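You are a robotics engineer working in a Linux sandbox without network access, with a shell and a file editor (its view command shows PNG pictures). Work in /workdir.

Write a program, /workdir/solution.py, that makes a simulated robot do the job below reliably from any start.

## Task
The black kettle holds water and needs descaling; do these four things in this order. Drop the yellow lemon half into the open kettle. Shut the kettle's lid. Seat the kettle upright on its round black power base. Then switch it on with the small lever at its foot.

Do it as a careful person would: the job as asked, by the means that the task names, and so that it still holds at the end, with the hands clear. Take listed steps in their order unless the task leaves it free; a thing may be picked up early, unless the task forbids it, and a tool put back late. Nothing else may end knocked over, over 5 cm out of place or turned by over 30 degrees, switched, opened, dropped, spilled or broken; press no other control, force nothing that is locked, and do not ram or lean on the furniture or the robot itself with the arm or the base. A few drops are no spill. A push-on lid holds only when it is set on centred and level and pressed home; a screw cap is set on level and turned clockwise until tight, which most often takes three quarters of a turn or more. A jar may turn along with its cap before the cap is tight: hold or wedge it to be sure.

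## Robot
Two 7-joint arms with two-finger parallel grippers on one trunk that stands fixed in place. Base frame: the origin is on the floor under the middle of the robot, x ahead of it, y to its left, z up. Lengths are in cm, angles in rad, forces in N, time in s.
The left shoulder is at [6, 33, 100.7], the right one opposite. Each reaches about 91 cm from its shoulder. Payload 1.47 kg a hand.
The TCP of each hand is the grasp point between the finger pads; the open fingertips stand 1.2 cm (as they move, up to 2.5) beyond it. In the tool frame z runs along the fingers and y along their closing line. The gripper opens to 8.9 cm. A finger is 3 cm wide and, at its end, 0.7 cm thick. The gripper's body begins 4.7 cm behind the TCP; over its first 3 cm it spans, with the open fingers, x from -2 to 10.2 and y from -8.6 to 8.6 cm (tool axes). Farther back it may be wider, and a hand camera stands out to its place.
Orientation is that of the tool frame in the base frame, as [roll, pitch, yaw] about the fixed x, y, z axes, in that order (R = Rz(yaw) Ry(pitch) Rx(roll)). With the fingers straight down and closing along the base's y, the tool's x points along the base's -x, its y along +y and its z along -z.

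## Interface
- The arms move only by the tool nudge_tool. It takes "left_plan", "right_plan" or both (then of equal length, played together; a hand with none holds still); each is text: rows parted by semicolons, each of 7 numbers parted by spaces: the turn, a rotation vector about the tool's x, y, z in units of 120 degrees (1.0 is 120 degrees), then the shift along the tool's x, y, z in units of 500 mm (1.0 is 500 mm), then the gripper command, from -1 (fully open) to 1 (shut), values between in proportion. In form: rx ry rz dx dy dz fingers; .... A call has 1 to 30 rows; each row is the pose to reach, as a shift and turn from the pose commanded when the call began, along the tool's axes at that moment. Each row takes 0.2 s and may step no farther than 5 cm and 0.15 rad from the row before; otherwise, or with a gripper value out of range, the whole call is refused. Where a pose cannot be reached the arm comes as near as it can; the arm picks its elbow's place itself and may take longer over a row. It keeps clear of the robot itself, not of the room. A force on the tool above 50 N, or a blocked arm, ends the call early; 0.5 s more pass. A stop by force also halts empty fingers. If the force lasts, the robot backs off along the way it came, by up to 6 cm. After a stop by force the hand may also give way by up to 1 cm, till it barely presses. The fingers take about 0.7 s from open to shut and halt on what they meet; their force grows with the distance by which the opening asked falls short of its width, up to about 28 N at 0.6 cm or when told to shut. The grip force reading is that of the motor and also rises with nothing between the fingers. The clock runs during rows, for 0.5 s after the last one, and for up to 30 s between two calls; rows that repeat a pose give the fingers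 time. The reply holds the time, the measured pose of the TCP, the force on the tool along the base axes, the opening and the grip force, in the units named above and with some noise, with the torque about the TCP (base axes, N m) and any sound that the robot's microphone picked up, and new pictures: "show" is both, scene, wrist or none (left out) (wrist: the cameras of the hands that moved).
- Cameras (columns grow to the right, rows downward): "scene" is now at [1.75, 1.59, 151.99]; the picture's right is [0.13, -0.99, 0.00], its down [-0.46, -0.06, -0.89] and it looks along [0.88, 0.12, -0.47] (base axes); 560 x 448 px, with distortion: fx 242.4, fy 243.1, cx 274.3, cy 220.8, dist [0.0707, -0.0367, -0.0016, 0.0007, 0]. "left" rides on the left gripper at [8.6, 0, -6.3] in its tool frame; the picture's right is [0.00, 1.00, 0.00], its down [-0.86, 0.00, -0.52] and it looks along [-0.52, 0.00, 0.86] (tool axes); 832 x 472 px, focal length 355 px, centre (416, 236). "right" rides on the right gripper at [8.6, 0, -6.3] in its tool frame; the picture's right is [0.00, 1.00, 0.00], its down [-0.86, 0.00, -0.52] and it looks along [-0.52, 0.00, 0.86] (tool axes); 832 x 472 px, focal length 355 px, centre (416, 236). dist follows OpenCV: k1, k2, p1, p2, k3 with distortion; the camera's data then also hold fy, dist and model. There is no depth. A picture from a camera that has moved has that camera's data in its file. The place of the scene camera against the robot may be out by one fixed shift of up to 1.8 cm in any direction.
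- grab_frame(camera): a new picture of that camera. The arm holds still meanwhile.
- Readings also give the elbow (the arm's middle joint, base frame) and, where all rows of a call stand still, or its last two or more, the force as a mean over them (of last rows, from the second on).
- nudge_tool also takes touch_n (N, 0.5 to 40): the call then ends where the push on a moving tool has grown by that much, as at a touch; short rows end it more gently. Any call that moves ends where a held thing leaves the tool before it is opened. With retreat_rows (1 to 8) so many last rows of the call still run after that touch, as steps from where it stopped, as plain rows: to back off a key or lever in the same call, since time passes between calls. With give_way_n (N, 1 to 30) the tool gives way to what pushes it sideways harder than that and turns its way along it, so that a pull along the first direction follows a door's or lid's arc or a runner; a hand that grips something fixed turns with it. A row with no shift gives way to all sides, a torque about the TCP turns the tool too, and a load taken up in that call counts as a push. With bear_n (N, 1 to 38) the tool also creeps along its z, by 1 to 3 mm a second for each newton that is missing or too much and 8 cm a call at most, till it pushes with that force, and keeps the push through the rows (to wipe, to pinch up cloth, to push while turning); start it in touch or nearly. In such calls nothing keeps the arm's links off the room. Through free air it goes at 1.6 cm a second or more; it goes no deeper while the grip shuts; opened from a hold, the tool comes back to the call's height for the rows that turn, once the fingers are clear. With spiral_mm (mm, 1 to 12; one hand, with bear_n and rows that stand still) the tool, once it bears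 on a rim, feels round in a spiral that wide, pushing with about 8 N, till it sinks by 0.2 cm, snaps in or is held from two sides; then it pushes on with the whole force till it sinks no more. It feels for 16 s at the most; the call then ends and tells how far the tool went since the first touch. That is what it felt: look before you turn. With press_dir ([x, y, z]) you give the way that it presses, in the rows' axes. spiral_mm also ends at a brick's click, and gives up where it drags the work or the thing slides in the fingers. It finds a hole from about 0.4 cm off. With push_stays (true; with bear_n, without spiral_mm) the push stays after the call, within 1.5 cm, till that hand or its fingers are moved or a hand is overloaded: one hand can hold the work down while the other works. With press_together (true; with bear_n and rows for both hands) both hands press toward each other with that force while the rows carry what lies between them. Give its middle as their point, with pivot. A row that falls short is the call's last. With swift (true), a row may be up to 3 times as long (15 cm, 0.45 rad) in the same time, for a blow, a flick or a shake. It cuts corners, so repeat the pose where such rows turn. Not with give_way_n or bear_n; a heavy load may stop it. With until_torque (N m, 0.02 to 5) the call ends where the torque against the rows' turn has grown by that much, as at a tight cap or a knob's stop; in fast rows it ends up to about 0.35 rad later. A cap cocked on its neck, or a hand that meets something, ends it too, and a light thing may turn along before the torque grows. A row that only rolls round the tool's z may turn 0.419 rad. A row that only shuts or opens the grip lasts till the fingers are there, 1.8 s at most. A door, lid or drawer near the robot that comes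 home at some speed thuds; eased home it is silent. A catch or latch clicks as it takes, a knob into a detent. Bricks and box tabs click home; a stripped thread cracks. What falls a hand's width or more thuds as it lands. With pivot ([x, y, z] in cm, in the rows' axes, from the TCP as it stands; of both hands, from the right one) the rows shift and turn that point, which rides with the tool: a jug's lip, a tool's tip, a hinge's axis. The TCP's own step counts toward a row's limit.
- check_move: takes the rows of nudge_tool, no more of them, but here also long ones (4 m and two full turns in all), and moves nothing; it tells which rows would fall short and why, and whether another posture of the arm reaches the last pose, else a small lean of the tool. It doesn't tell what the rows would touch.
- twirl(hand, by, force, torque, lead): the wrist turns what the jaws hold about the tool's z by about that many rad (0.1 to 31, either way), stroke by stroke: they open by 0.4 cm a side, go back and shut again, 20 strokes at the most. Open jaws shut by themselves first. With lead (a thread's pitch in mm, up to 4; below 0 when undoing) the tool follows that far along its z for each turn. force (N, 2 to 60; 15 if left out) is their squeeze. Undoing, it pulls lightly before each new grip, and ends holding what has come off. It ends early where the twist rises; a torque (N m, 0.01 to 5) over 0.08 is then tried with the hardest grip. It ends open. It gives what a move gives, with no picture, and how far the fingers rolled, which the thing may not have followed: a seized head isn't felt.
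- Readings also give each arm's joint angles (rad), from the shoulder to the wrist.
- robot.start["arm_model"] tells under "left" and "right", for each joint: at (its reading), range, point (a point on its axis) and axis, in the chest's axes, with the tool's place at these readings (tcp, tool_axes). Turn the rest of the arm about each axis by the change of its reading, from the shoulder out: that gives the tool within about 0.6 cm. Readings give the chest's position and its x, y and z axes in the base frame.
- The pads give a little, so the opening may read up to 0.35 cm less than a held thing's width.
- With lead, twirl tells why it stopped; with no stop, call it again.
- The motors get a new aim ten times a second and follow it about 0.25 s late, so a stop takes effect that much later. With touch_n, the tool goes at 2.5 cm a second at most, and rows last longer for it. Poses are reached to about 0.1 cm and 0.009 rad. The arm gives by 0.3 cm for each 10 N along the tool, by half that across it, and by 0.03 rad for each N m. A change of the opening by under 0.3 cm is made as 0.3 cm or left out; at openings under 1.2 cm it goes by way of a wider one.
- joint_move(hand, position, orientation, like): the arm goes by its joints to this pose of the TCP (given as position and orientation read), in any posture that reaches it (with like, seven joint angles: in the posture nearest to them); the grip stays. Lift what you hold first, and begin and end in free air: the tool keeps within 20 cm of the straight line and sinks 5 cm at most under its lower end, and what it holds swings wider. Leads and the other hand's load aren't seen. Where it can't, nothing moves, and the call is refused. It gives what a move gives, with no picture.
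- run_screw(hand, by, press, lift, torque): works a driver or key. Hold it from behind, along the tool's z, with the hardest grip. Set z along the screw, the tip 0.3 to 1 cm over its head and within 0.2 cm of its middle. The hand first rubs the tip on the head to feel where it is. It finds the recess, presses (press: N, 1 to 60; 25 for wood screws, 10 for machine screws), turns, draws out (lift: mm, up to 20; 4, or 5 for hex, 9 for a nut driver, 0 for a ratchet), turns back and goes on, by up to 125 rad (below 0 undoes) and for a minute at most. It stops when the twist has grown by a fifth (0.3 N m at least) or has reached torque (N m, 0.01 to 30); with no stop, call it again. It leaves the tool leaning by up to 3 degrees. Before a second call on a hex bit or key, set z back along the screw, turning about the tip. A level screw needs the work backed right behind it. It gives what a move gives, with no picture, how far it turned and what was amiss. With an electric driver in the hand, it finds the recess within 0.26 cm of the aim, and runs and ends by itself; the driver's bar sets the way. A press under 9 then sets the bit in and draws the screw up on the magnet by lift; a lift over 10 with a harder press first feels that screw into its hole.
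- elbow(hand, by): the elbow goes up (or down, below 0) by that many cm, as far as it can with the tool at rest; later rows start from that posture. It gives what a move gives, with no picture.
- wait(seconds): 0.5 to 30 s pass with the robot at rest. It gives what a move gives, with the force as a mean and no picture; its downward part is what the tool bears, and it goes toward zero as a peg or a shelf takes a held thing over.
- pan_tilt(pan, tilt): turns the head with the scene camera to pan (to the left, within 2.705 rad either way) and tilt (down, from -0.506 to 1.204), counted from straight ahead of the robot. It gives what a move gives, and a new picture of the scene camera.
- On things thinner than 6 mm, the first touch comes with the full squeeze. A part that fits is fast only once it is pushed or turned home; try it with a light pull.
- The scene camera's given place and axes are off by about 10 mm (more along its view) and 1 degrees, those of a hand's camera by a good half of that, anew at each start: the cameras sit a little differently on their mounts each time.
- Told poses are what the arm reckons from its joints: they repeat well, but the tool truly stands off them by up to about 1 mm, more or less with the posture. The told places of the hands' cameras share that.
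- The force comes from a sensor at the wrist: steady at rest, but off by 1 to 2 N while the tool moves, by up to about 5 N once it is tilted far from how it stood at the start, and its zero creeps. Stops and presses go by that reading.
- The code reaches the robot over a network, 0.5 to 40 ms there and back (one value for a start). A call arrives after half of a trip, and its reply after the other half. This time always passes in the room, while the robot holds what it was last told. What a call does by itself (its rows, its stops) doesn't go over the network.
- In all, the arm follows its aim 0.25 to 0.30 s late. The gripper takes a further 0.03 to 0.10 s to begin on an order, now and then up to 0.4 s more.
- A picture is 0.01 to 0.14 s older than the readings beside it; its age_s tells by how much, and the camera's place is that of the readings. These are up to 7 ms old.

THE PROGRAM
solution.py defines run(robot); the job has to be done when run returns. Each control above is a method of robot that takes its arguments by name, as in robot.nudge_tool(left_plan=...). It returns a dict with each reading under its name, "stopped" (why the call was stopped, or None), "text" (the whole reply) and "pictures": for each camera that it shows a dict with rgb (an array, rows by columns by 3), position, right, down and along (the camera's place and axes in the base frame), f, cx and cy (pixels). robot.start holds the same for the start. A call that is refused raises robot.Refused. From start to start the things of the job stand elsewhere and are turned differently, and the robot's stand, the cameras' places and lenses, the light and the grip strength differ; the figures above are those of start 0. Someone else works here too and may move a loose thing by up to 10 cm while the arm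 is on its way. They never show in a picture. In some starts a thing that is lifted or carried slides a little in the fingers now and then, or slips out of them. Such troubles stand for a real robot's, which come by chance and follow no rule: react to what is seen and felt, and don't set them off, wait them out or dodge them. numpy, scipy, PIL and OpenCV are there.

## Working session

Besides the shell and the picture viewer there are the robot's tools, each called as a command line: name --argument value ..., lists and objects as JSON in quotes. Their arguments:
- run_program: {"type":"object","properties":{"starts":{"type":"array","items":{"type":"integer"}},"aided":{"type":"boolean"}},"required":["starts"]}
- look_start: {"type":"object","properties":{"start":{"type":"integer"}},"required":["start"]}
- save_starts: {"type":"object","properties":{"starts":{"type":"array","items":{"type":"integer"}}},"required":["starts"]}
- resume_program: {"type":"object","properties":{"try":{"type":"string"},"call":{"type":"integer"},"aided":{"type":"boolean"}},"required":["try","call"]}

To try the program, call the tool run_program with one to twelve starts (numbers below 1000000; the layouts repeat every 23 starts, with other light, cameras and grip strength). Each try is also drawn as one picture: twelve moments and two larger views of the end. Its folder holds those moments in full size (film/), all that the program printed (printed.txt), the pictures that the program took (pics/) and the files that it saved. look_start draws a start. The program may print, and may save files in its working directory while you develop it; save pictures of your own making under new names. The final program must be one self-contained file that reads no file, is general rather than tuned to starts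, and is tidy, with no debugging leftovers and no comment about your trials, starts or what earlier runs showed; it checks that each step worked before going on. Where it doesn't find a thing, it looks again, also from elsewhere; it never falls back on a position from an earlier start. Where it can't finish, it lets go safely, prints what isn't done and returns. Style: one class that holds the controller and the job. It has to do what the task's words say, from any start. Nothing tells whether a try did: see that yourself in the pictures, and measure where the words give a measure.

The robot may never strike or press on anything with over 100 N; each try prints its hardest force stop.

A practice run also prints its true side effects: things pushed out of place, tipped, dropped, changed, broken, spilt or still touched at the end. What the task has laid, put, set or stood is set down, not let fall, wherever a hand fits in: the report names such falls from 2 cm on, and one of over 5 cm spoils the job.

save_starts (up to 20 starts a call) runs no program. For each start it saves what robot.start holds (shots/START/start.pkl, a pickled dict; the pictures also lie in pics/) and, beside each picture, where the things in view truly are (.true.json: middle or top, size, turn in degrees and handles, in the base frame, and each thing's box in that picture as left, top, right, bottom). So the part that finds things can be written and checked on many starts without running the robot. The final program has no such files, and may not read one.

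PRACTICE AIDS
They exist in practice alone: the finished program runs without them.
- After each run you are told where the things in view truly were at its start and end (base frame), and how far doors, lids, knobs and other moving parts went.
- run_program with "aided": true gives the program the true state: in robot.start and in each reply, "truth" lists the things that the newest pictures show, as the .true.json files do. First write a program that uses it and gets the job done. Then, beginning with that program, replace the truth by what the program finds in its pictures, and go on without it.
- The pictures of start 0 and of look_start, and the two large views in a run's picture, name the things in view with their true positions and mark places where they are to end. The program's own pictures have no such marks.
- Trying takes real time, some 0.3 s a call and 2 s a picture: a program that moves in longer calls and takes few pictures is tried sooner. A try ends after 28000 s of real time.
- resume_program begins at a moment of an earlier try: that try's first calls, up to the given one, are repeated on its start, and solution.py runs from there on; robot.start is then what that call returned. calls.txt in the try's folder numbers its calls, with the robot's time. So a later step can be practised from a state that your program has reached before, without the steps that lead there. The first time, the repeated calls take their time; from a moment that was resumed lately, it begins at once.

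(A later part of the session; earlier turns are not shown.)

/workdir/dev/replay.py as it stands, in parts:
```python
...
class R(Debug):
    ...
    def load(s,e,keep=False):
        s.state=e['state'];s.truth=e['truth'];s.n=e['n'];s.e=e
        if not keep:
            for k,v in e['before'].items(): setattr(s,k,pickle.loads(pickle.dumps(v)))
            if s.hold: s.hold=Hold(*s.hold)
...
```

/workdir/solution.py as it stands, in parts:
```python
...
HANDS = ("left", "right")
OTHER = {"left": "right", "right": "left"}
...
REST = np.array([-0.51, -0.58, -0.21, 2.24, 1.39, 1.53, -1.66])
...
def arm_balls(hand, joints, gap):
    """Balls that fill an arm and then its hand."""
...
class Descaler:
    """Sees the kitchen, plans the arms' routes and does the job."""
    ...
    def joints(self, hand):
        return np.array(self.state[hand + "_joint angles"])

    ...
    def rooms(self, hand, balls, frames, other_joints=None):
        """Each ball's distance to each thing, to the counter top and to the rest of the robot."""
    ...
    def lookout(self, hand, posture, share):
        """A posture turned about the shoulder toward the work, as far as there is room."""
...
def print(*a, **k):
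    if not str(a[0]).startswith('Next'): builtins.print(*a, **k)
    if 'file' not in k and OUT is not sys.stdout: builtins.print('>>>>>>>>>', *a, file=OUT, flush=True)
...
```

```bash
cd /workdir; cat src/c_things.py src/dd_routes.py; diff <(sed -n '/def legs/,$p' src_v5/f_job_plan.py) /dev/null; cat runs/046_start61/calls.txt
```

```text
# The things, each as convex parts in its own frame.
COUNTER_TOP = 91.0
ON_COUNTER = np.array([0, 0, COUNTER_TOP, 0, 0, 0])
COUNTER_DEPTH = 62.0
SINK_BEGINS = 76.0
WORK_MIDDLE = (24.0, 27.0, 0.0)
HINGE = np.array([6.25, 0.0, 19.9])
LID_OPEN = math.radians(82)
HANDLE_LINE = [(6.5, 17.9), (9.9, 17.9), (11.5, 17.25), (12.17, 15.65), (12.6, 6.9), (11.95, 5.3),
               (10.35, 4.35), (7.5, 3.6)]
LEVER_ANGLE = math.radians(-60)
LEVER = rot_z(LEVER_ANGLE) @ [11.3, 0.0, 2.6]
SEAT_HEIGHT = 1.65
KETTLE_WEIGHT = 14.0
# Nearer than this to the middle of its base, a kettle stands at least partly on it.
ON_BASE = 16.5


def kettle_parts(lid_angle):
    joints = [ball((x, 0, z), 1.06) for x, z in HANDLE_LINE]
    lid = lathe([(5.6, -0.6), (5.8, 0.05), (4.05, 0.65)], centre=(-6.15, 0))
    lid[:, 0] = np.maximum(lid[:, 0], -10.0)
    knob = ball((-7.4, 0, 2.2), (1.2, 1.2, 0.6))
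    return [lathe([(7.6, 0), (7.85, 0.6), (7.75, 2), (6.95, 10), (5.85, 19.3)]),
            np.vstack([box([-7.9], [-0.5, 0.5], [19.5]), box([-5.5], [-2.5, 2.5], [19.3]),
                       [-6.5, 0, 16.7]]),
            box([9.7, 12.55], [-1.23, 1.23], [2.1, 2.35]) @ rot_z(LEVER_ANGLE).T,
            *(np.vstack(pair) for pair in zip(joints, joints[1:])),
            *(part @ rot_y(lid_angle).T + HINGE for part in (lid, knob))]


KETTLE_PARTS = {"open": kettle_parts(LID_OPEN), "shut": kettle_parts(0.0)}
PARTS = {"base": [lathe([(8.85, 0), (8.95, 1.2), (8.87, 2.3)])],
         "lemon": [lathe([(2.65, 0), (2.7, 1.2), (2.27, 2.4), (1.5, 3.4), (0.3, 4.35)], count=24)],
         "counter": [box([0, COUNTER_DEPTH], [0, 100], [0])]}
COLOUR = {"kettle": "black", "base": "black", "counter": "black", "lemon": "yellow",
          "sponge": "green", "bottle": "red"}
# Radius at the foot, radius at the top and height of each thing's bulk.
BULK = {"kettle": (7.8, 5.9, 19.3), "base": (8.9, 8.9, 2.3), "lemon": (2.8, 2.0, 3.4),
        "sponge": (4.2, 4.2, 3.2), "bottle": (2.8, 2.6, 18.0)}

# How much of a thing's outline has to lie on edges for it to count as seen, or as plainly seen.
SEEN = {"kettle": 0.6, "base": 0.55, "lemon": 0.35, "counter": 0.3}
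PLAIN = 0.68
# How much each thing's outline counts for placing the cameras.
TELLING = {"kettle": 0.5, "base": 0.1, "lemon": 0.5, "counter": 0.1}

# What to keep clear of, as upright cylinders (x, y, radius, bottom, top) in the owner's frame.
FITTINGS = {"sponge": (11.8, 63, 6, 0, 3.5), "glass": (37, 60, 4, 0, 15.5),
            "bottle": (50, 60, 5, 0, 26), "plug": (61, 19.8, 2.7, 11, 19.5),
            "tap": (47, 100, 14, 0, 38), "wall": (COUNTER_DEPTH + 3000, 30, 3000, -91, 200)}
KETTLE_POSTS = [(0, 0, 7.8, 0, 5), (0, 0, 7.3, 0, 11), (0, 0, 6.7, 0, 15), (0, 0, 6.1, 0, 19.6),
                (-6.3, 0, 1.7, 17, 19.6), (7.8, 0, 1.2, 2.5, 19), (10, 0, 1.2, 3, 19),
                (12.4, 0, 1.2, 4.5, 18), (LEVER[0], LEVER[1], 1.6, 1, 2.6)]
LID_POSTS = {"shut": [(0, 0, 5.8, 19, 20.6), (-1.2, 0, 1.3, 19, 22.8)],
             "open": [(5.2, y, 1.0, 19.6, 29.8) for y in np.linspace(-5, 5, 8)]
             + [(7.0, 0, 1.1, 26.2, 28.8)]}
POSTS = {"counter": list(FITTINGS.values()), "base": [(0, 0, 9.0, 0, 2.3)],
         "lemon": [(0, 0, 2.8, 0, 4.3)], "unseen": [(1032, 0, 1000, 0, COUNTER_TOP + 30)]}
TRUNK = [(-3, 0, 13, 0, 160), (6, 33, 8, 0, 110), (6, -33, 8, 0, 110)]
# Balls (x, y, z, radius) that fill a kettle that is carried.
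KETTLE_BALLS = np.vstack([np.c_[lathe([(6.9, 1.0)], count=12), np.ones(12)],
                          [(0, 0, 8, 6.5), (0, 0, 15, 5.8), (12.3, 0, 7, 1.4), (12.3, 0, 16, 1.4),
                           (LEVER[0], LEVER[1], 2.6, 1.5), (5.5, 0, 25, 3)]])


# A route is a row of tool poses for one piece of the job: a gate that is clear of everything, an
# entry close to the thing, the pose in touch with it, and what follows. Its free choices come from
# draws between 0 and 1, so that many variants can be built and rated at once.
Stop = namedtuple("Stop", "point axes gap touch", defaults=[False])
Route = namedtuple("Route", "thing stops cost path", defaults=[None])
Plan = namedtuple("Plan", "cost hand builder draw joints")
Hold = namedtuple("Hold", "hand offset axes")
CHOICES = 8
FORBIDDEN = 100.0
LEMON_WIDTH = 5.3
LEMON_GRIP = 3.7
LEMON_FREE = 7.5
# The spot of the pads, in the tool's frame, that takes the lemon: 0.75 inside their lowest corner.
LEMON_SPOT = np.array([-0.75, 0.0, 1.4])
CARRY_HEIGHT = 4.2
PLOUGH_HEIGHT = 2.55
SHIFT_HEIGHT = 1.1
YAWS = np.linspace(-np.pi, np.pi, 24, endpoint=False)


def spread(draws, *ranges):
    return [low + (high - low) * draws[:, k] for k, (low, high) in enumerate(ranges)]


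def vectors(x, y, z):
    return np.stack(np.broadcast_arrays(x, y, z), -1)


def shortfall(value, least, plenty):
    """A cost that is 0 with plenty and 1 at the least, and forbids anything less."""
    share = np.maximum(plenty - value, 0) / (plenty - least)
    return np.where(share > 1, FORBIDDEN + 3 * share, share ** 2)


def inside_counter(scene, points):
    """How far points lie inside the edges of the free counter top."""
    x, y, _ = np.moveaxis((points - scene["counter"][:3]) @ axes_of(scene["counter"]), -1, 0)
    return np.minimum(np.minimum(x, y), SINK_BEGINS - y)


def take_route(scene, hand, draws):
    """Takes the lemon as low as the counter allows, where its sides are upright, and raises it."""
    lemon = np.r_[placed(scene["lemon"], 0.6 * UP)[:2], COUNTER_TOP]
    swing, pitch, rise, back = spread(draws, (-1.7, 1.7), (0.2, 1.5), (8, 20), (0, 16))
    azimuth = bearing(lemon - SHOULDER[hand]) + swing
    axes = aim(azimuth, pitch)
    ahead = rot_z(azimuth)[..., 0]
    height = 0.15 + 0.75 * (np.cos(pitch) + np.sin(pitch))
    grasp = lemon + height[:, None] * UP - axes @ LEMON_SPOT
    raised = grasp + rise[:, None] * UP - back[:, None] * ahead
    stops = [Stop(grasp - 13 * axes[..., 2] + 6 * UP, axes, OPEN),
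             Stop(grasp - 7 * axes[..., 2], axes, OPEN), Stop(grasp, axes, OPEN, True),
             Stop(grasp + 2 * UP, axes, LEMON_WIDTH, True), Stop(raised, axes, LEMON_WIDTH)]
    off_counter = np.maximum(12 - inside_counter(scene, raised), 0)
    on_cut_face = (axes[..., 1] @ axes_of(scene["lemon"])[:, 2]) ** 2
    return Route("lemon", stops, (pitch - 0.9) ** 2 + 0.1 * off_counter + 8 * on_cut_face)


def drop_route(scene, hand, draws):
    """Holds the lemon over the kettle's mouth, as low as the open lid lets it."""
    kettle = scene["kettle"]
    swing, pitch, back, extra = spread(draws, (-2.0, 2.0), (0.1, 1.5), (0, 8), (-4, 10))
    extra = np.maximum(extra, 0)
    axes = aim(bearing(kettle[:3] - SHOULDER[hand]) + swing, pitch)
    lowest = placed(kettle, [-0.8, 0, 21.8]) - axes @ LEMON_SPOT
    stops = [Stop(lowest + 14 * UP - back[:, None] * axes[..., 2], axes, LEMON_WIDTH),
             Stop(lowest + (6 + 0.6 * extra[:, None]) * UP, axes, LEMON_FREE),
             Stop(lowest + extra[:, None] * UP, axes, LEMON_FREE)]
    return Route("kettle", stops, (pitch - 0.85) ** 2 + 0.5 * extra)


def lid_route(scene, hand, draws):
    """Tips the lid over with the shut fingers, from behind."""
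    kettle = scene["kettle"]
    swing, pitch, side = spread(draws, (-1.8, 1.8), (0.15, 1.4), (-3.8, 3.8))
    axes = aim(bearing(kettle[:3] - SHOULDER[hand]) + swing, pitch)
    behind, ahead = (placed(kettle, vectors(x, side, 27.6)) - 1.8 * axes[..., 2] for x in (11, 2))
    stops = [Stop(behind - 5 * axes[..., 2] + 8 * UP, axes, 0.0), Stop(behind, axes, 0.0),
             Stop(ahead, axes, 0.0, True), Stop(ahead + 8 * UP, axes, 0.0)]
    # The fingers should point at the lid's back or along it, not reach over its edge.
    over = np.maximum(axes[..., 2] @ axes_of(kettle)[:, 0], 0)
    return Route("kettle", stops, 0.1 * side ** 2 + 4 * over ** 2)


def lever_route(scene, hand, draws):
    """Presses the lever with the lowest corner of the shut fingers."""
    kettle = scene["kettle"]
    swing, pitch = spread(draws, (-1.7, 1.7), (0.35, 1.3))
    lever = placed(kettle, LEVER)
    axes = aim(bearing(lever - SHOULDER[hand]) + swing, pitch)
    touch = lever - 2.5 * axes[..., 2] + 1.4 * axes[..., 0]
    outward = rot_z(kettle[3] + LEVER_ANGLE)[:, 0]
    stops = [Stop(touch - 9 * axes[..., 2] + 5 * UP + 3 * outward, axes, 0.0),
             Stop(touch + 2.5 * UP, axes, 0.0), Stop(touch - 0.6 * UP, axes, 0.0, True)]
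    return Route("kettle", stops, (pitch - 0.7) ** 2)


def handle_hold(side, share, _):
    """The handle lies aslant between the fingers, which jams it against the kettle's weight."""
    axes = aim(side * np.pi / 2, 0.05 + 0.35 * share, side * 0.6)
    return [12.45, 0, 12] + 0.6 * axes[..., 2], axes, 7.4


def tow_hold(_, share, __):
    """The handle's upper bend is pinched from behind, to slide the kettle over the counter."""
    return np.array([10.3, 0, 17.4]), aim(np.pi, 0.1 + 1.1 * share), 5.0


def rim_hold(side, share, place):
    """The rim of the open kettle is pinched, to slide it over the counter."""
    angle = np.sign(place) * (1.1 + np.abs(place))
    axes = aim(angle + side * np.pi / 2, 0.7 + 0.85 * share)
    return rot_z(angle) @ [5.75, 0, 18.6], axes, 3.5


def kettle_route(scene, draws, hold, waypoints, cost):
    """Grips the kettle, takes it through waypoints (place, height, turn), lets go and backs out."""
    kettle = scene["kettle"]
    side, share, place = spread(draws, (-1, 1), (0, 1), (-1, 1))
    point, axes, gap = hold(np.where(side < 0, -1, 1), share, place)

    def stop(origin, frame, back=0):
        held, tool = origin + (frame @ point[..., None])[..., 0], frame @ axes
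        return Stop(held - back * tool[..., 2], tool, gap, not back)

    each = np.zeros(len(draws))
    path = [(vectors(at[..., 0], at[..., 1], COUNTER_TOP + height + each), kettle[3] + turn + each)
            for at, height, turn in [(kettle, waypoints[0][1], 0), *waypoints]]
    goal, now, then = path[-1][0], axes_of(kettle), rot_z(path[-1][1])
    stops = [stop(kettle[:3] + 7 * UP, now, 12), stop(kettle[:3], now, 7), stop(kettle[:3], now),
             *(stop(origin, rot_z(yaw)) for origin, yaw in path),
             stop(goal, then, 7), stop(goal + 7 * UP, then, 12)]
    return Route("kettle", stops, cost, path)


def seat_route(lever_costs, heading, scene, hand, draws):
    """Carries the kettle onto its base, turned so that the lever can be reached.

    Given a heading, it comes in that way just over the rim, to plough the cord out of the dish.
    """
    kettle, base = scene["kettle"], scene["base"]
    turn, swing = spread(draws[:, 3:], (-2.6, 2.6), (-0.6, 0.6))
    cost = np.interp(kettle[3] + turn, YAWS, lever_costs, period=2 * np.pi) + 0.2 * np.abs(turn)
    if heading is None:
        share = max(1 - 18 / np.linalg.norm(base[:2] - kettle[:2]), 0)
        waypoints = [(kettle + share * (base - kettle), CARRY_HEIGHT, share * turn),
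                     (base, CARRY_HEIGHT, turn)]
    else:
        entry = base[:3] - 13 * rot_z(heading + swing)[..., 0]
        waypoints = [(entry, CARRY_HEIGHT, turn), (entry, PLOUGH_HEIGHT, turn),
                     ((entry + base[:3]) / 2, PLOUGH_HEIGHT, turn), (base, PLOUGH_HEIGHT, turn)]
        cost = cost + 3 * swing ** 2
    return kettle_route(scene, draws, handle_hold, waypoints + [(base, SEAT_HEIGHT, turn)], cost)


def shift_route(hold, scene, hand, draws):
    """Moves the kettle on the counter to where the hands reach it and its handle is handy."""
    kettle = scene["kettle"]
    turn, x, y = spread(draws[:, 3:], (-2.6, 2.6), (-22, 10), (-20, 20))
    goal = np.r_[kettle[:2], COUNTER_TOP] + vectors(x, y, 0) @ rot_z(-bearing(kettle))
    cost = (awkwardness(scene, goal, kettle[3] + turn) + 0.04 * np.hypot(x, y)
            + 3 * (hold is not handle_hold) + 2 * shortfall(inside_counter(scene, goal), 7.5, 10)
            + 2 * shortfall(np.linalg.norm(goal - scene["base"][:3], axis=1), 19, 23))
    height = kettle[2] - COUNTER_TOP + SHIFT_HEIGHT if hold is handle_hold else 0.0
    return kettle_route(scene, draws, hold, [(goal, height, turn), (goal, 0.0, turn)], cost)


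def awkwardness(scene, place, yaw):
    """How badly a kettle stands for the hands that are nearest to the base and to the lemon."""
    carrier, dropper = (min(SHOULDER.values(), key=lambda at: np.linalg.norm(thing[:3] - at))
                        for thing in (scene["base"], scene.get("lemon", scene["base"])))
    near, far = (np.linalg.norm(place - at, axis=-1) for at in (carrier, dropper))
    return (5 * np.abs(wrap(yaw - bearing(carrier - place) - 1.0))
            + 0.3 * np.maximum(np.abs(near - 62) - 6, 0) + 0.3 * np.maximum(far - 76, 0))


def steps_of(stops):
    """Tool poses, gaps and touch marks in small steps along stops, and the step of each stop."""
    steps, marks = [stops[0]], [0]
    for a, b in zip(stops, stops[1:]):
        turn = rotvec(np.swapaxes(a.axes, 1, 2) @ b.axes)
        length = np.linalg.norm(b.point - a.point, axis=1) / 5 + np.linalg.norm(turn, axis=1) / 0.3
        count = int(np.clip(length.max(), 1, 14)) + 1
        for share in np.arange(1, count + 1) / count:
            steps.append(Stop(a.point + share * (b.point - a.point), a.axes @ rot(share * turn),
                              b.gap, b.touch or a.touch and share < 1))
        marks.append(len(steps) - 1)
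    points, axes, gaps, touch = zip(*steps)
    return np.stack(points, 1), np.stack(axes, 1), np.array(gaps), np.array(touch), marks


1,29d0
<     def legs(self, hand, goal):
<         """Postures a short leg apart on the clearest of many ways to a goal, each by one corner."""
<         start, other = self.joints(hand), self.joints(OTHER[hand])
<         middle = (start + goal) / 2
<         reach, rise = self.random.random((2, 200, 1))
<         detours = rise * (RAISED - middle) + self.random.normal(0, 0.4, (200, 7))
<         corners = np.clip(middle + reach ** 2 * detours, LOWEST + 0.2, HIGHEST - 0.2)
<         corners[:, [1, 3]] = np.maximum(corners[:, [1, 3]], [-0.7, 0.7])
<         shares = np.linspace(0, 1, 13)[:, None]
<         ways = np.concatenate([start + shares * (corners[:, None] - start),
<                                corners[:, None] + shares[1:] * (goal - corners[:, None])], 1)
<         balls = arm_balls(hand, ways, self.gap(hand))
<         rooms = self.rooms(hand, balls, frames_of(self.poses), other)
<         room = np.min([each.min(2) for each in rooms.values()], 0)
<         cost = (np.linalg.norm(np.diff(ways, axis=1), axis=2).sum(1)
<                 + 8 * (np.maximum(1 - room / 7, 0) ** 2).mean(1)
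<                 + 20 * np.maximum(2 - room.min(1), 0))
<         if hand == self.lemon_hand():
<             inside = inside_counter(self.poses, balls[..., len(ARM_BALLS), :3])
<             cost += 0.2 * np.maximum(3 - inside, 0).mean(1)
<         best = cost.argmin()
<         if room[best].min() < min(room[best, 0], 1.0) - 0.5:
<             return []
<         legs = []
<         for a, b in ((start, corners[best]), (corners[best], goal)):
<             count = math.ceil(np.abs(b - a).max() / 0.65 + 1e-6)
<             legs += [a + (b - a) * k / count for k in range(1, count + 1)]
<         return legs
< 
1 1.5 s joint_move
2 2.8 s joint_move
3 4.0 s joint_move
4 5.2 s joint_move
```

```bash
cd /workdir; cat src/e_job_see.py
```

```text
    # ---------------------------------------------------------------- seeing

    def snap(self, camera):
        """A new picture, with a mask of where the robot itself is in it."""
        view = prepared(self.call("grab_frame", camera=camera)["pictures"][camera])
        view["mount"] = 6 * CAMERAS.index(camera) + np.arange(6)
        view["robot"] = np.zeros(view["black"].shape, np.float32)
        circle = lathe([(1.0, 0.0)], count=12)[:, :2]
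        for hand in HANDS:
            for *centre, radius in arm_balls(hand, self.joints(hand), self.gap(hand)):
                ray = np.array(centre) - view["position"]
                if ray @ view["axes"][:, 2] > radius + 1:
                    side = unit(np.cross(ray, view["axes"][:, 1]))
                    rim = centre + (1.1 * radius + 0.4) * circle @ [side, unit(np.cross(ray, side))]
                    paint(view["robot"], self.pixels(view, rim))
        return view

    def pixels(self, view, points):
        return project(view, self.mounts[view["mount"]], points)

    def parts(self, name):
        return KETTLE_PARTS[self.lid] if name == "kettle" else PARTS[name]

    def hidden(self, view, name):
        """Where the robot or another black thing hides a thing or blends with it."""
        mask = view["robot"].copy()
        for other in ("kettle", "base"):
            if other != name and other in self.poses and (other, name) != ("base", "lemon"):
                for part in self.parts(other):
                    paint(mask, self.pixels(view, placed(self.poses[other], part)))
        return mask

    def focus(self):
        """The middle of the work; until the counter is found, where the head looked at first."""
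        if "counter" in self.poses:
            return placed(self.poses["counter"], WORK_MIDDLE)
        return rot_z(self.robot.start["head pan, tilt"][0]) @ AHEAD

    def sweep(self, name, views):
        """The places on the counter where a thing's bulk stands out most from what is round it."""
        foot, head, height = BULK[name]
        places = np.stack(np.meshgrid(np.arange(25, 130, 1.25), np.arange(-60, 80, 1.25),
                                      [COUNTER_TOP]), -1) @ rot_z(-bearing(self.focus()))
        near = np.linspace(-1.3, 1.3, 7)
        up = np.linspace(0.1, 0.9, 1 + int(height / 4))
        angles = np.r_[near, near + np.pi, 0 * up + np.pi / 2, 0 * up - np.pi / 2]
        shares = np.r_[0 * near, 0 * near + 1, up, up]
        score = 0
        for view in views:
            toward = view["position"] - places
            around = np.arctan2(toward[..., 1], toward[..., 0]) + angles
            outward = np.stack([np.cos(around), np.sin(around), 0 * around], -1)
            rim = (places + outward * (foot + (head - foot) * shares)[:, None]
                   + (height * shares)[:, None] * UP)
            inner, outer = (self.pixels(view, rim + outward * way) for way in (-1.3, 1.5))
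            image, hidden = view[COLOUR[name]], self.hidden(view, name)
            clear = sample(hidden, inner, 1.0) + sample(hidden, outer, 1.0) == 0
            contrast = np.tanh((sample(image, inner) - sample(image, outer)) / 0.3)
            score = score + (clear * contrast).sum(-1) / (clear.sum(-1) + 0.3 * len(angles))
        peaks = (score == ndimage.maximum_filter(score, 7)) & (score > 0.45)
        return [np.r_[place, 0, 0, 0] for place in places[peaks, 0][np.argsort(-score[peaks])[:3]]]

    def headings(self, pose, views):
        """The two turns of a kettle at this place that suit the pictures best."""
        poses = np.array([np.r_[pose[:3], yaw, pose[4:]] for yaw in YAWS])
        score = np.zeros(len(poses))
        for view in views:
            hidden = self.hidden(view, "kettle")
            for k, turned in enumerate(poses):
                points, normals = outline(view, self.mounts[view["mount"]], turned,
                                          self.parts("kettle"), hidden)
                if len(points) > 10:
                    reach = 2.2 * pixels_per_cm(view, pose[:3])
                    pixels = self.pixels(view, placed(turned, points))
                    score[k] += best_shift(view["black"], pixels, normals, reach)[1]
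        score *= (score >= np.roll(score, 1)) & (score >= np.roll(score, -1))
        return poses[np.argsort(-score)[:2]]

    def fit(self, name, masks, pose, play):
        """Draws a thing's outline onto the edges of all views, and the cameras' mounts with it."""
        parts, colour = self.parts(name), "pale yellow" if play is TUMBLED else COLOUR[name]
        start = np.r_[self.mounts, pose]
        guess = start.copy()
        prior = block_diag(self.mount_trust, np.linalg.inv(play @ play.T))
        for search, reach in ((3.0, 4), (1.2, 4), (0, 5), (0, 4), (0, 3), (0, 2)):
            trust, pull, votes = prior.copy(), prior @ (start - guess), []
            for view, hidden in zip(self.views, masks):
                own = np.r_[view["mount"], -6:0]
                points, normals = outline(view, guess[own[:6]], guess[-6:], parts, hidden)
                if len(points) < 8:
                    continue

                def shown(values):
                    return project(view, values[:6], placed(values[6:], points))

                image, pixels = view[colour], shown(guess[own])
                scale = min(pixels_per_cm(view, placed(guess[-6:], points.mean(0))), 10.0)
                shift = np.zeros(2)
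                if search:
                    shift = best_shift(image, pixels, normals, search * scale)[0]
                offsets, sure = nearest_edges(image, pixels + shift, normals, reach)
                noise = max(0.7, 0.1 * scale)
                sure = sure / (1 + (offsets / (2 * noise)) ** 4)
                votes.append(sure)
                weights = 0.2 * sure * sure.mean() ** 2 / noise ** 2
                slope = (slopes(shown, guess[own]) * normals[..., None]).sum(1)
                trust[np.ix_(own, own)] += slope.T @ (slope * weights[:, None])
                pull[own] += slope.T @ (weights * (offsets + normals @ shift))
            guess += np.linalg.solve(trust, pull)
        supports = sorted((sure.sum() / (len(sure) + 4) for sure in votes), reverse=True) + [0, 0]
        trust = np.linalg.inv(np.linalg.inv(trust)[:-6, :-6])
        return Fit(guess[-6:], 0.7 * supports[0] + 0.3 * supports[1], trust - self.mount_trust,
                   trust @ guess[:-6] - self.mount_trust @ self.mounts)

    def adopt(self, sight, trust, pull):
        """Keeps what a sight tells of the cameras' mounts, in place of an earlier one like it."""
        self.sights[sight] = trust, pull
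        trusts, pulls = zip(*self.sights.values())
        self.mount_trust = MOUNT_TRUST + sum(trusts)
        self.mounts = np.linalg.solve(self.mount_trust, sum(pulls))

    def calibrate(self, hand, view):
        """Places a hand's camera by the clearest sight of its own open fingertips."""
        point, axes = self.tool(hand)
        score, offset = camera_offset(view, point, axes)
        if score > self.fingers_seen[hand]:
            self.fingers_seen[hand] = score
            slope = np.zeros((3, len(self.mounts)))
            tip = (point - view["position"]) @ view["axes"]
            slope[:, view["mount"]] = np.c_[np.eye(3), np.cross(np.eye(3), tip).T]
            weighted = slope.T / (np.array([0.07, 0.07, 0.15]) * (1 if score > 0.53 else 3)) ** 2
            self.adopt(hand, weighted @ slope, weighted @ offset)

    def guesses(self, name):
        """Poses to begin a fit from, when a thing is not where it was last seen."""
        views = self.views
        if name == "counter":
            own = np.array([FITTINGS[mark][:2] + (0,) for mark in ("sponge", "bottle")])
            poses = []
            for sponge, bottle in product(self.sweep("sponge", views), self.sweep("bottle", views)):
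                if abs(np.linalg.norm(bottle - sponge) - np.linalg.norm(own[1] - own[0])) < 5:
                    yaw = bearing(bottle - sponge) - bearing(own[1] - own[0])
                    corner = (sponge + bottle)[:3] / 2 - rot_z(yaw) @ own.mean(0)
                    poses.append(np.r_[corner, yaw, 0, 0])
            return poses
        places = self.sweep(name, views)
        if name == "kettle":
            places, base = places[:2], self.poses.get("base")
            places += [propped(place, base) for place in places
                       if base is not None and np.linalg.norm(place[:2] - base[:2]) < ON_BASE + 2]
            return [pose for place in places for pose in self.headings(place, views)]
        if name == "lemon" and self.lemon_way:
            return places + [on_rind(place, yaw) for place in places[:2] for yaw in YAWS[::3]]
        return places

    def find(self, name):
        """Updates a thing's pose from the last pictures; tells whether they show it."""
        last, held, fits = self.poses.get(name), name == "kettle" and self.hold, []
        apart = self.apart("kettle", "base")
        # The kettle can hide much of the base, whose earlier place is then the better guess.
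        screened = name == "base" and (self.hold or apart < ON_BASE)
        if screened and self.hold and apart < 14:
            return False
        fit = partial(self.fit, name, [self.hidden(view, name) for view in self.views])
        if held:
            fits.append(fit(last, pinched(last[:3] - self.tool(self.hold.hand)[0])))
        elif name == "kettle" and apart < ON_BASE:
            fits.append(fit(last, ADRIFT))
        elif name == "lemon" and last is not None:
            fits.append(fit(last, leeway(last)))
        elif last is not None:
            fits.append(fit(last * [1, 1, 0, 1, 0, 0] + ON_COUNTER, STANDING))
        if not fits or fits[0].support < (SEEN[name] if held else PLAIN):
            fits += [fit(pose, leeway(pose)) for pose in self.guesses(name)]

        def merit(each):
            return each.support + 0.08 * (last is not None and not differ(name, each.pose, last))

        best = max(fits, key=merit, default=None)
        if not best or merit(best) < SEEN[name]:
            return False
        if screened and best.support < PLAIN and not differ(name, best.pose, last):
            return True
        self.poses[name] = best.pose
        vantage = np.round([view["position"] / 6 for view in self.views]).astype(int).tobytes()
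        self.adopt((name, vantage), TELLING[name] * best.trust, TELLING[name] * best.pull)
        return True

    def apart(self, one, other):
        if one in self.poses and other in self.poses:
            return np.linalg.norm(self.poses[one][:2] - self.poses[other][:2])
        return np.inf

    def lid_standing(self):
        """How well the last pictures show an open lid above the kettle, from 0 to 1."""
        pose, votes = self.poses["kettle"], [np.zeros(5)]
        for view in self.views:
            points, normals = outline(view, self.mounts[view["mount"]], pose, KETTLE_PARTS["open"],
                                      view["robot"])
            high = points[:, 2] > 23.5
            pixels = self.pixels(view, placed(pose, points[high]))
            votes.append(nearest_edges(view["black"], pixels, normals[high], 2)[1])
        return np.concatenate(votes).mean()

    def look(self, *names):
        """Takes a picture with each camera and places the things anew; returns those not seen."""
        self.views = [self.snap(camera) for camera in CAMERAS]
        for hand, view in zip(HANDS, self.views[1:]):
            if self.gap(hand) > OPEN - 0.15 and self.fingers_seen[hand] < 0.62:
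                self.calibrate(hand, view)
        if self.hold:
            self.follow_hand()
        known = set(self.poses)
        wanted = [name for name in SEEN if name in names or name in known - {"counter"}]
        # A thing seen for the first time corrects the cameras' mounts, so all are fitted again.
        for _ in range(2):
            missing = [name for name in wanted if not self.find(name) and name in names]
            if set(self.poses) == known:
                break
        if self.hold:
            self.note_hold(self.hold.hand)
        return missing

    def note_hold(self, hand):
        """Notes how the kettle sits in a hand."""
        (point, axes), kettle = self.tool(hand), self.poses["kettle"]
        self.hold = Hold(hand, (kettle[:3] - point) @ axes, axes.T @ axes_of(kettle))

    def follow_hand(self):
        point, axes = self.tool(self.hold.hand)
        self.poses["kettle"] = pose_of(point + axes @ self.hold.offset, axes @ self.hold.axes)

    def survey(self, *names):
        """Looks with the arms out of the way, from several places if need be; tells what lacks."""
        self.rest = {hand: self.lookout(hand, REST, 1) for hand in HANDS}
        for posture, share, glance in VANTAGES:
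            for hand in HANDS:
                self.travel(hand, self.lookout(hand, posture, share))
                if hand != self.lemon_hand():
                    self.grip(hand, OPEN)
            self.call("pan_tilt", pan=float(bearing(self.focus())) + glance, tilt=0.65)
            missing = self.look(*names)
            if "kettle" in names and "kettle" not in missing:
                self.lid = "open" if self.lid_standing() > 0.35 else "shut"
            names = missing
            if not names:
                break
        return names

    def lemon_shows_inside(self):
        """Whether the last pictures show a yellow spot through the kettle's mouth."""
        mouth = placed(self.poses["kettle"], lathe([(5.0, 19.3)]))
        for view in self.views:
            mask = np.zeros_like(view["robot"])
            paint(mask, self.pixels(view, mouth))
            blur = 0.4 * pixels_per_cm(view, self.poses["kettle"][:3])
            red, green, blue = cv2.GaussianBlur(np.float32(view["rgb"]), (0, 0), blur)[mask > 0].T
            yellow = (np.minimum(red, green) - blue) / (red + green + blue + 8)
            if len(yellow) > 50 and yellow.max() - np.median(yellow) > 0.12:
                return True
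        return False

    def lamp_glow(self):
        """By how much the lever's brightest spot outshines a ring round it in the last pictures."""
        steps = np.linspace(-0.9, 0.9, 13)
        spots = placed(self.poses["kettle"], box(steps, steps, [-0.4, -0.9]) + LEVER)
        rings = spots[:, None] + lathe([(0.95, 0)], count=10)
        glow = 0.0
        for view in self.views:
            blue = cv2.GaussianBlur(view["rgb"][..., 2].astype(np.float32), (0, 0), 0.7)
            around = np.sort(sample(blue, self.pixels(view, rings), 255.0))[:, -3]
            glow = max(glow, (sample(blue, self.pixels(view, spots)) - around).max())
        return glow
```

```bash
cd /workdir; cat dev/q30.py; cat > dev/q34.py <<'E'
import pickle,sys,numpy as np
exec(open('/workdir/solution.py').read().split('import pickle, time')[0])
np.set_printoptions(precision=2,suppress=True,linewidth=170)
calls=pickle.load(open('runs/046_start61/calls.pkl','rb'))
st=calls[-1][3]
class R: start=st
d=Descaler(R())
for h in HANDS:
    goal=d.lookout(h,REST,1)
    b=arm_balls(h,d.joints(h)[None,None],8.9)
    print(h,d.joints(h),goal,{k:v.min() for k,v in d.rooms(h,b,{},d.joints(OTHER[h])).items()})
E
python3 dev/q34.py; python3 dev/q30.py 046
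```

```text
import pickle,sys,glob,numpy as np
exec(open('/workdir/solution.py').read().split('import pickle, time')[0])
np.set_printoptions(precision=2, suppress=True, linewidth=190)
tot=0; bad=0
for f in sorted(sum((glob.glob(f'runs/{p}*/calls.pkl') for p in sys.argv[1:]),[])):
    calls=pickle.load(open(f,'rb')); prev=None
    for n,c,k,s in calls:
        if c=='joint_move' and prev is not None:
            h=k['hand']; like=np.array(k['like']); got=np.array(s[h+'_joint angles']); was=np.array(prev[h+'_joint angles'])
            a=np.linalg.norm(arm_balls(h,like,OPEN)-arm_balls(h,got,OPEN),axis=1).max(); tot+=1
            if a>5:
                bad+=1; print(f.split('/')[1],n,h[0],'%.0f'%a,'was',was,'like',like,'got',got,'dt %.1f'%(s['clock']-prev['clock']))
        prev=s
print(tot,bad)
left [ 0.22 -0.58 -0.22  2.24  1.39  1.52 -1.66] [ 0.21 -0.58 -0.21  2.24  1.39  1.53 -1.66] {'robot': np.float32(3.5082455), 'top': np.float64(21.81593080793715), 'unseen': np.float32(17.378687)}
right [ 1.2  -0.69 -0.35  1.5  -0.29  2.28 -2.41] [-1.55 -0.58 -0.21  2.24  1.39  1.53 -1.66] {'robot': np.float32(3.2521276), 'top': np.float64(20.530183858969096), 'unseen': np.float32(-5.8)}
046_start118 3 l 25 was [ 0.07 -0.1  -0.28  1.16  0.66  2.18 -2.04] like [-0.4  -0.34 -0.24  1.7   1.02  1.86 -1.85] got [ 1.83 -0.47 -1.78  0.91 -2.62 -1.66  1.73] dt 5.6
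046_start95 3 l 21 was [-0.01 -0.12 -0.22  1.24  0.76  2.05 -1.97] like [-0.5  -0.35 -0.21  1.75  1.08  1.79 -1.82] got [-1.37  0.35  1.05  1.   -2.34 -1.65  1.61] dt 5.9
817 2
```

```bash
cd /workdir; cat runs/046_start263/trace.txt | cut -c1-200 | head -170
```

```text
 12    13 look  K85/40(0.4 0.2 z0.0 y0 t0.0/0) B83/25(0.2 -0.1) C51[37.31 -1.85 91.   -0.79] K86(0.4 0.2 z0.0 y-0 t0.0/0) B84(0.2 -0.1) C51/51[37.31 -1.86 91.   -0.79]
 12    13 lid 0.85
>>>>>>>>> Next: drop the lemon into the kettle.
 12    13 == approach shift_routehandle_hold() left 1.6 [0.5  0.6  0.08 0.66 0.49 0.34]
 22    42 look  K86(0.2 0.0 z0.0 y1 t0.0/0) B81(0.3 -0.1) L51/51T0/0(0.3 0.3)
 26    45 look  K84(0.2 -0.0 z0.0 y-0 t0.0/0) B80(0.3 -0.1) L51/53T0/0(0.2 0.3)
 28    51 grip 0.0 4.76 [-1.6, -2.6, 0.1] [-0.62, 0.83, 0.05]
 34    56 look  K79(0.3 0.0 z-0.0 y1 t1.4/2) B82(0.3 0.0) L51/52T0/0(0.4 0.3)
 36    61 STOP stopped in row 11 (left hand): the force on the tool changed by as much as was asked; the  [-0.8, -0.3, -8.2] [-0.2, 1.6, -0.2]
 39    61 look  K83(-0.2 -0.2 z-0.0 y0 t1.7/2) B81(0.3 0.1) L66/66T0/0(0.5 0.5)
 45    68 look  K84(0.3 0.5 z0.2 y1 t2.5/2) B82(0.1 0.0) L74T0/0(0.5 0.5)
 50    72 look  K85(0.3 -0.1 z0.1 y1 t1.2/1) B81(0.1 0.1) L76T0/0(0.5 0.5)
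 52    77 STOP stopped in row 11 (left hand): the force on the tool changed by as much as was asked; the  [-0.2, 0.1, -10.1] [0.0, 1.4, 0.0]
 59    82 look  K84(0.1 -0.0 z0.0 y1 t0.0/0) B81(0.1 0.1) L74T0/0(0.4 0.4)
 73   103 look  K85(0.1 -0.1 z-0.0 y0 t0.0/0) B81(0.2 -0.1) L75T0/0(0.2 0.0)
 73   103 lid 0.92
>>>>>>>>> Next: drop the lemon into the kettle.
 73   103 == approach take_route left 5.4 [0.57 0.28 0.23 0.65 0.92 0.51]
 82   114 look  K84(0.1 -0.0 z0.0 y1 t0.0/0) B82(0.2 -0.1) L76T0/0(-0.1 -0.1)
 86   117 look  K83(0.1 -0.0 z0.0 y0 t0.0/0) B81(0.2 -0.1) L68T0/0(-0.1 0.1)
 88   123 grip 3.7 5.31 [0.3, -0.8, 2.1] [0.06, 0.05, 0.06]
 90   126 == approach drop_route left 0.6 [0.36 0.3  0.49 0.06 0.79 0.59]
 97   132 look  K85(0.1 -0.0 z-0.0 y1 t0.0/0) B84(0.1 -0.1)
101   134 look  K84(0.1 0.0 z-0.0 y1 t0.0/0) B83(0.1 -0.1)
105   138 look  K84(0.1 0.0 z-0.0 y1 t0.0/0) B83(0.1 -0.0)
106   140 heard: thud
110   141 look  K84(0.0 0.1 z-0.0 y1 t0.0/0) B83(0.1 -0.0)
110   141 inside True
119   151 look  K85(0.1 0.0 z0.0 y0 t0.0/0) B81(0.2 -0.1)
119   151 lid 0.92
>>>>>>>>> Next: shut the lid.
119   151 == approach lid_route right 0.7 [0.53 0.45 0.31 0.45 0.31 1.  ]
126   163 look  K83(0.1 0.1 z0.0 y1 t0.0/0) B85(0.2 0.1)
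130   166 look  K84(0.1 -0.0 z-0.0 y0 t0.0/0) B85(-0.0 -0.0)
132   172 heard: click
141   181 look  K81(0.1 0.0 z0.0 y0 t0.0/0) B82(0.1 -0.0)
141   181 lid 0.06
>>>>>>>>> Next: seat the kettle on its base.
141   181 == approach seat_route(None,) right 1.0 [0.71 0.66 0.03 0.42 0.25 0.81]
152   196 look  K74(0.0 -0.1 z0.0 y0 t0.0/0) B81(0.1 -0.0)
156   198 look  K78(0.1 -0.1 z-0.0 y0 t0.0/0) B80(0.1 -0.0)
158   204 grip 0.0 4.84 [1.4, -2.1, 0.0] [-1.0, 0.18, -0.01]
163   208 look  K73(0.2 0.2 z0.0 y0 t1.8/2) B82(0.0 -0.0)
168   218 look  K74(0.4 -0.2 z-0.1 y-1 t0.7/1) B76(0.1 -0.1)
173   227 look  K82(0.1 -0.1 z-0.1 y-0 t0.6/1) BMISS
175   232 STOP stopped in row 9 (right hand): the force on the tool changed by as much as was asked; the  [-0.1, -0.3, 0.1] [0.4, -1.2, -8.5]
182   236 look  K76(-0.0 -0.6 z-0.2 y0 t2.7/4) B86(0.3 -0.1)
197   257 look  K84(-0.2 -0.7 z-0.1 y0 t4.7/4) B86(0.2 -0.1)
197   257 lid 0.02
>>>>>>>>> Next: seat the kettle on its base.
197   257 == approach seat_route(np.float64(-1.19815551861929),) right 2.9 [0.71 0.42 0.22 0.48 0.54 0.53]
208   272 look  K83(-0.1 -0.8 z-0.1 y0 t4.3/4) B84(0.2 -0.2)
212   274 look  K78(-0.0 -0.9 z-0.2 y-0 t4.3/4) B82(0.2 -0.2)
215   280 grip 0.0 4.44 [-0.6, -2.7, -0.4] [-0.92, 0.37, 0.09]
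221   285 look  K71(0.7 -0.0 z0.0 y-2 t2.9/5) BMISS
226   293 look  K73(0.3 -0.1 z0.1 y-2 t1.0/2) BMISS
231   296 look  K76(0.2 -0.2 z0.0 y-1 t0.2/1) BMISS
235   301 look  K76(0.2 -0.2 z0.1 y-1 t0.5/1) BMISS
240   306 look  K77(-0.1 -0.1 z0.1 y-1 t1.6/2) BMISS
242   310 STOP stopped in row 10 (right hand): the force on the tool changed by as much as was asked; the [-0.1, -0.2, -0.3] [-2.0, 1.0, -10.0]
254   321 look  K74(0.6 -0.4 z-0.0 y-0 t2.7/2) B79(0.3 -0.2)
271   343 look  K86(0.4 -0.7 z-0.1 y-1 t3.3/2) B83(0.1 -0.0)
271   343 lid 0.01
>>>>>>>>> Next: seat the kettle on its base.
271   343 == approach seat_route(np.float64(-0.0970694442859168),) right 2.9 [0.72 0.34 0.04 0.51 0.49 0.79]
282   357 look  K86(0.4 -0.6 z0.1 y-1 t2.9/2) B83(0.2 -0.2)
286   359 look  K80(0.3 -0.6 z0.1 y-1 t2.3/2) B77(0.2 -0.2)
289   365 grip 0.0 4.41 [0.7, 1.0, -5.3] [-0.94, 0.53, -0.03]
294   369 look  K73(0.5 0.1 z0.1 y-2 t3.1/5) BMISS
300   378 look  K73(0.4 0.0 z0.1 y0 t1.7/2) BMISS
305   381 look  K76(0.3 -0.0 z0.1 y0 t1.7/2) BMISS
311   387 look  K79(0.0 -0.0 z0.1 y-2 t1.6/2) BMISS
317   394 look  K76(-0.5 -0.0 z0.1 y-1 t5.4/7) BMISS
324   400 look  K71(-0.1 -0.0 z0.1 y-1 t2.6/6) BMISS
336   411 look  K72(-0.1 -0.3 z-0.1 y0 t3.1/1) B57/60(0.2 -0.2)
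352   436 look  K85(-0.3 -0.1 z0.1 y-0 t1.2/1) B84(0.4 -0.4)
352   436 lid 0.02
>>>>>>>>> Next: seat the kettle on its base.
352   436 == approach seat_route(np.float64(-2.3111216677126523),) right 4.7 [0.54 0.3  0.54 0.52 1.   0.21]
363   450 look  K85(-0.0 -0.2 z0.1 y-1 t0.7/1) B81(0.3 -0.2)
367   453 look  K81(-0.1 -0.2 z0.1 y-1 t1.0/1) B70(0.4 -0.5)
369   459 grip 0.0 4.52 [-1.5, -2.2, -0.4] [-0.87, 0.51, 0.04]
375   463 look  K78(0.3 0.2 z0.2 y-0 t2.4/3) BMISS
380   470 look  K77(0.2 -0.2 z0.1 y-0 t0.5/1) BMISS
385   474 look  K79(0.3 -0.4 z0.1 y-0 t0.5/0) BMISS
390   479 look  K81(0.1 -0.1 z0.1 y0 t0.6/1) BMISS
395   484 look  K75(0.2 -0.3 z0.1 y-1 t0.2/1) BMISS
397   487 STOP stopped in row 7 (right hand): the force on the tool changed by as much as was asked; the  [-0.1, 0.0, -0.3] [-1.7, -0.1, -6.5]
403   492 look  K67/47(-0.4 0.1 z0.1 y1 t2.1/2) B83(0.4 -0.4)
420   522 look  K82(-0.1 -0.4 z-0.0 y-0 t2.4/2) B84(0.2 -0.3)
420   522 lid 0.00
>>>>>>>>> Next: seat the kettle on its base.
420   522 == approach seat_route(np.float64(-1.2040475261785903),) right 2.9 [0.85 0.62 0.81 0.49 0.48 0.05]
430   536 look  K84(0.0 -0.6 z-0.1 y-1 t2.3/2) B83(0.1 -0.3)
434   539 look  K76(0.0 -0.7 z-0.1 y-1 t2.9/2) B82(0.2 -0.3)
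437   546 grip 0.0 4.76 [-2.6, -1.7, -0.2] [-0.86, 0.42, 0.01]
442   550 look  K76(0.5 -0.2 z0.0 y-2 t1.1/2) BMISS
447   559 look  K76(0.2 -0.1 z0.1 y0 t0.5/1) BMISS
451   561 look  K77(0.1 -0.3 z0.0 y-1 t0.3/1) BMISS
455   565 look  K77(0.1 -0.3 z0.0 y-1 t0.2/1) BMISS
459   569 look  K75(0.2 -0.3 z0.0 y-2 t1.1/2) BMISS
461   573 STOP stopped in row 8 (right hand): the force on the tool changed by as much as was asked; the  [0.1, -0.1, -0.2] [-1.6, 0.3, -8.4]
469   579 look  K65/74(-0.4 -0.1 z0.1 y0 t2.1/2) B84(0.3 -0.4)
484   605 look  K83(-0.2 -0.4 z-0.0 y-0 t2.4/2) B84(0.3 -0.3)
484   605 lid 0.01
>>>>>>>>> Next: seat the kettle on its base.
484   605 == approach seat_route(np.float64(-0.1068192459047197),) right 2.9 [1.   0.43 0.59 0.47 0.56 1.  ]
495   619 look  K83(-0.0 -0.4 z-0.0 y-0 t2.1/2) B83(0.1 -0.2)
499   621 look  K77(0.1 -0.5 z-0.1 y-1 t2.2/2) B80(0.2 -0.3)
501   627 grip 0.0 4.81 [-3.4, -1.1, -0.4] [-0.88, 0.41, 0.0]
507   632 look  K79(0.4 -0.2 z0.1 y-0 t1.4/2) BMISS
512   641 look  K71(0.1 -0.0 z0.1 y0 t0.9/1) BMISS
517   644 look  K77(0.4 -0.2 z0.1 y-0 t1.5/2) BMISS
523   650 look  K77(0.2 -0.1 z0.1 y-1 t1.2/2) BMISS
528   654 look  K79(-0.4 -0.1 z0.0 y-1 t4.6/5) BMISS
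539   665 look  K68(0.0 -0.7 z-0.2 y3 t2.3/3) B61/59(0.1 -0.3)
555   688 look  K87(-0.1 -0.7 z-0.0 y-0 t3.4/3) B83(0.1 -0.2)
555   688 lid 0.01
>>>>>>>>> Next: seat the kettle on its base.
555   688 == approach seat_route(np.float64(-2.3046386420623195),) right 4.7 [1.   0.24 0.81 0.55 1.   0.79]
566   702 look  K84(-0.0 -0.7 z0.0 y-1 t3.3/3) B80(0.1 -0.2)
570   704 look  K80(-0.2 -0.6 z0.0 y-0 t2.9/3) B77(0.1 -0.3)
573   710 grip 0.0 4.73 [-0.6, -1.5, -0.1] [-0.8, 0.66, -0.08]
578   714 look  K78(0.3 -0.1 z0.2 y-1 t1.6/2) BMISS
583   723 look  K76(0.1 -0.2 z0.1 y0 t0.1/0) BMISS
587   724 look  K80(0.2 -0.2 z0.1 y-1 t0.1/0) BMISS
591   728 look  K78(0.1 -0.2 z0.1 y-1 t0.1/0) BMISS
595   733 look  K78(0.1 -0.1 z0.2 y-0 t1.1/2) BMISS
597   736 STOP stopped in row 7 (right hand): the force on the tool changed by as much as was asked; the  [-0.2, 0.0, -0.2] [-0.5, -0.8, -6.0]
603   740 look  K65/35(-0.2 0.1 z0.1 y1 t0.3/2) B84(0.2 -0.4)
620   770 look  K82(-0.1 -0.5 z-0.0 y0 t2.8/2) B84(0.1 -0.2)
620   770 lid 0.00
>>>>>>>>> Next: seat the kettle on its base.
620   770 == approach seat_route(np.float64(-1.2044103854167902),) right 2.9 [0.93 0.43 0.7  0.49 0.5  0.98]
630   783 look  K83(0.1 -0.5 z-0.0 y0 t2.4/2) B85(0.1 -0.3)
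634   786 look  K75(0.2 -0.6 z-0.1 y-1 t2.7/2) B84(0.2 -0.2)
637   792 grip 0.0 4.76 [-1.2, -1.0, -0.3] [-0.98, 0.43, -0.08]
642   797 look  K76(0.4 -0.3 z0.1 y-2 t1.0/2) BMISS
647   805 look  K77(0.3 -0.1 z0.2 y-0 t1.0/2) BMISS
651   807 look  K76(0.1 -0.1 z0.1 y-1 t0.6/1) BMISS
656   812 look  K76(0.1 -0.2 z0.1 y-1 t0.1/1) BMISS
660   816 look  K76(-0.1 -0.1 z0.2 y-0 t1.6/2) BMISS
662   820 STOP stopped in row 8 (right hand): the force on the tool changed by as much as was asked; the  [-0.1, -0.1, 0.1] [-1.4, 0.9, -8.0]
668   824 look  K71(-0.4 0.1 z0.0 y1 t1.7/2) B83(0.2 -0.3)
684   846 look  K81(-0.1 -0.4 z-0.1 y-0 t2.4/2) B85(0.1 -0.2)
684   846 lid 0.01
>>>>>>>>> Next: seat the kettle on its base.
684   846 == approach seat_route(np.float64(-0.10401461584134242),) right 3.0 [0.69 0.54 0.12 0.5  0.5  0.58]
695   860 look  K83(0.1 -0.4 z-0.0 y-0 t2.3/2) B85(0.0 -0.1)
699   862 look  K78(0.1 -0.6 z-0.2 y-1 t2.9/2) B80(0.0 -0.2)
702   869 grip 0.0 4.67 [-0.7, -1.2, -0.6] [-0.94, 0.45, -0.13]
708   874 look  K79(0.5 -0.2 z0.1 y-1 t1.7/2) BMISS
713   882 look  K68(0.2 -0.1 z0.1 y-1 t0.7/1) BMISS
718   885 look  K73(0.4 -0.1 z0.1 y0 t2.4/2) BMISS
723   890 look  K70(0.3 -0.3 z0.0 y-1 t0.4/1) BMISS
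727   893 look  K74(0.1 -0.4 z-0.0 y-1 t0.9/2) BMISS
729   897 STOP stopped in row 7 (right hand): the force on the tool changed by as much as was asked; the  [0.1, -0.1, 0.6] [-0.8, -0.5, -8.0]
735   902 look  K75(-0.1 -0.1 z-0.0 y0 t1.2/2) B84(0.2 -0.4)
751   923 look  K82(-0.2 -0.2 z-0.0 y-0 t1.9/2) B81(-0.0 -0.1)
751   923 lid 0.01
>>>>>>>>> Next: seat the kettle on its base.
751   923 == approach shift_routehandle_hold() right 2.4 [0.82 0.42 0.46 0.52 0.08 0.52]
762   939 look  K82(-0.1 -0.3 z0.0 y-0 t1.6/2) B83(0.2 -0.4)
766   942 look  K79(0.0 -0.4 z-0.1 y-1 t1.6/2) B83(0.2 -0.2)
769   948 grip 0.0 4.64 [-0.8, -1.3, -0.5] [-1.0, 0.34, -0.09]
776   954 look  K75(0.4 0.0 z0.2 y-1 t1.8/3) BMISS
778   959 STOP stopped in row 6 (right hand): the force on the tool changed by as much as was asked; the  [0.1, 0.1, 0.5] [-1.1, -1.6, -3.8]
781   959 look  K73(0.0 -0.3 z0.1 y-0 t1.0/1) BMISS
784   959 look  K73(0.0 -0.3 z0.0 y-0 t0.4/1) BMISS
790   963 look  K73(0.3 -0.1 z0.2 y-1 t1.3/2) BMISS
```

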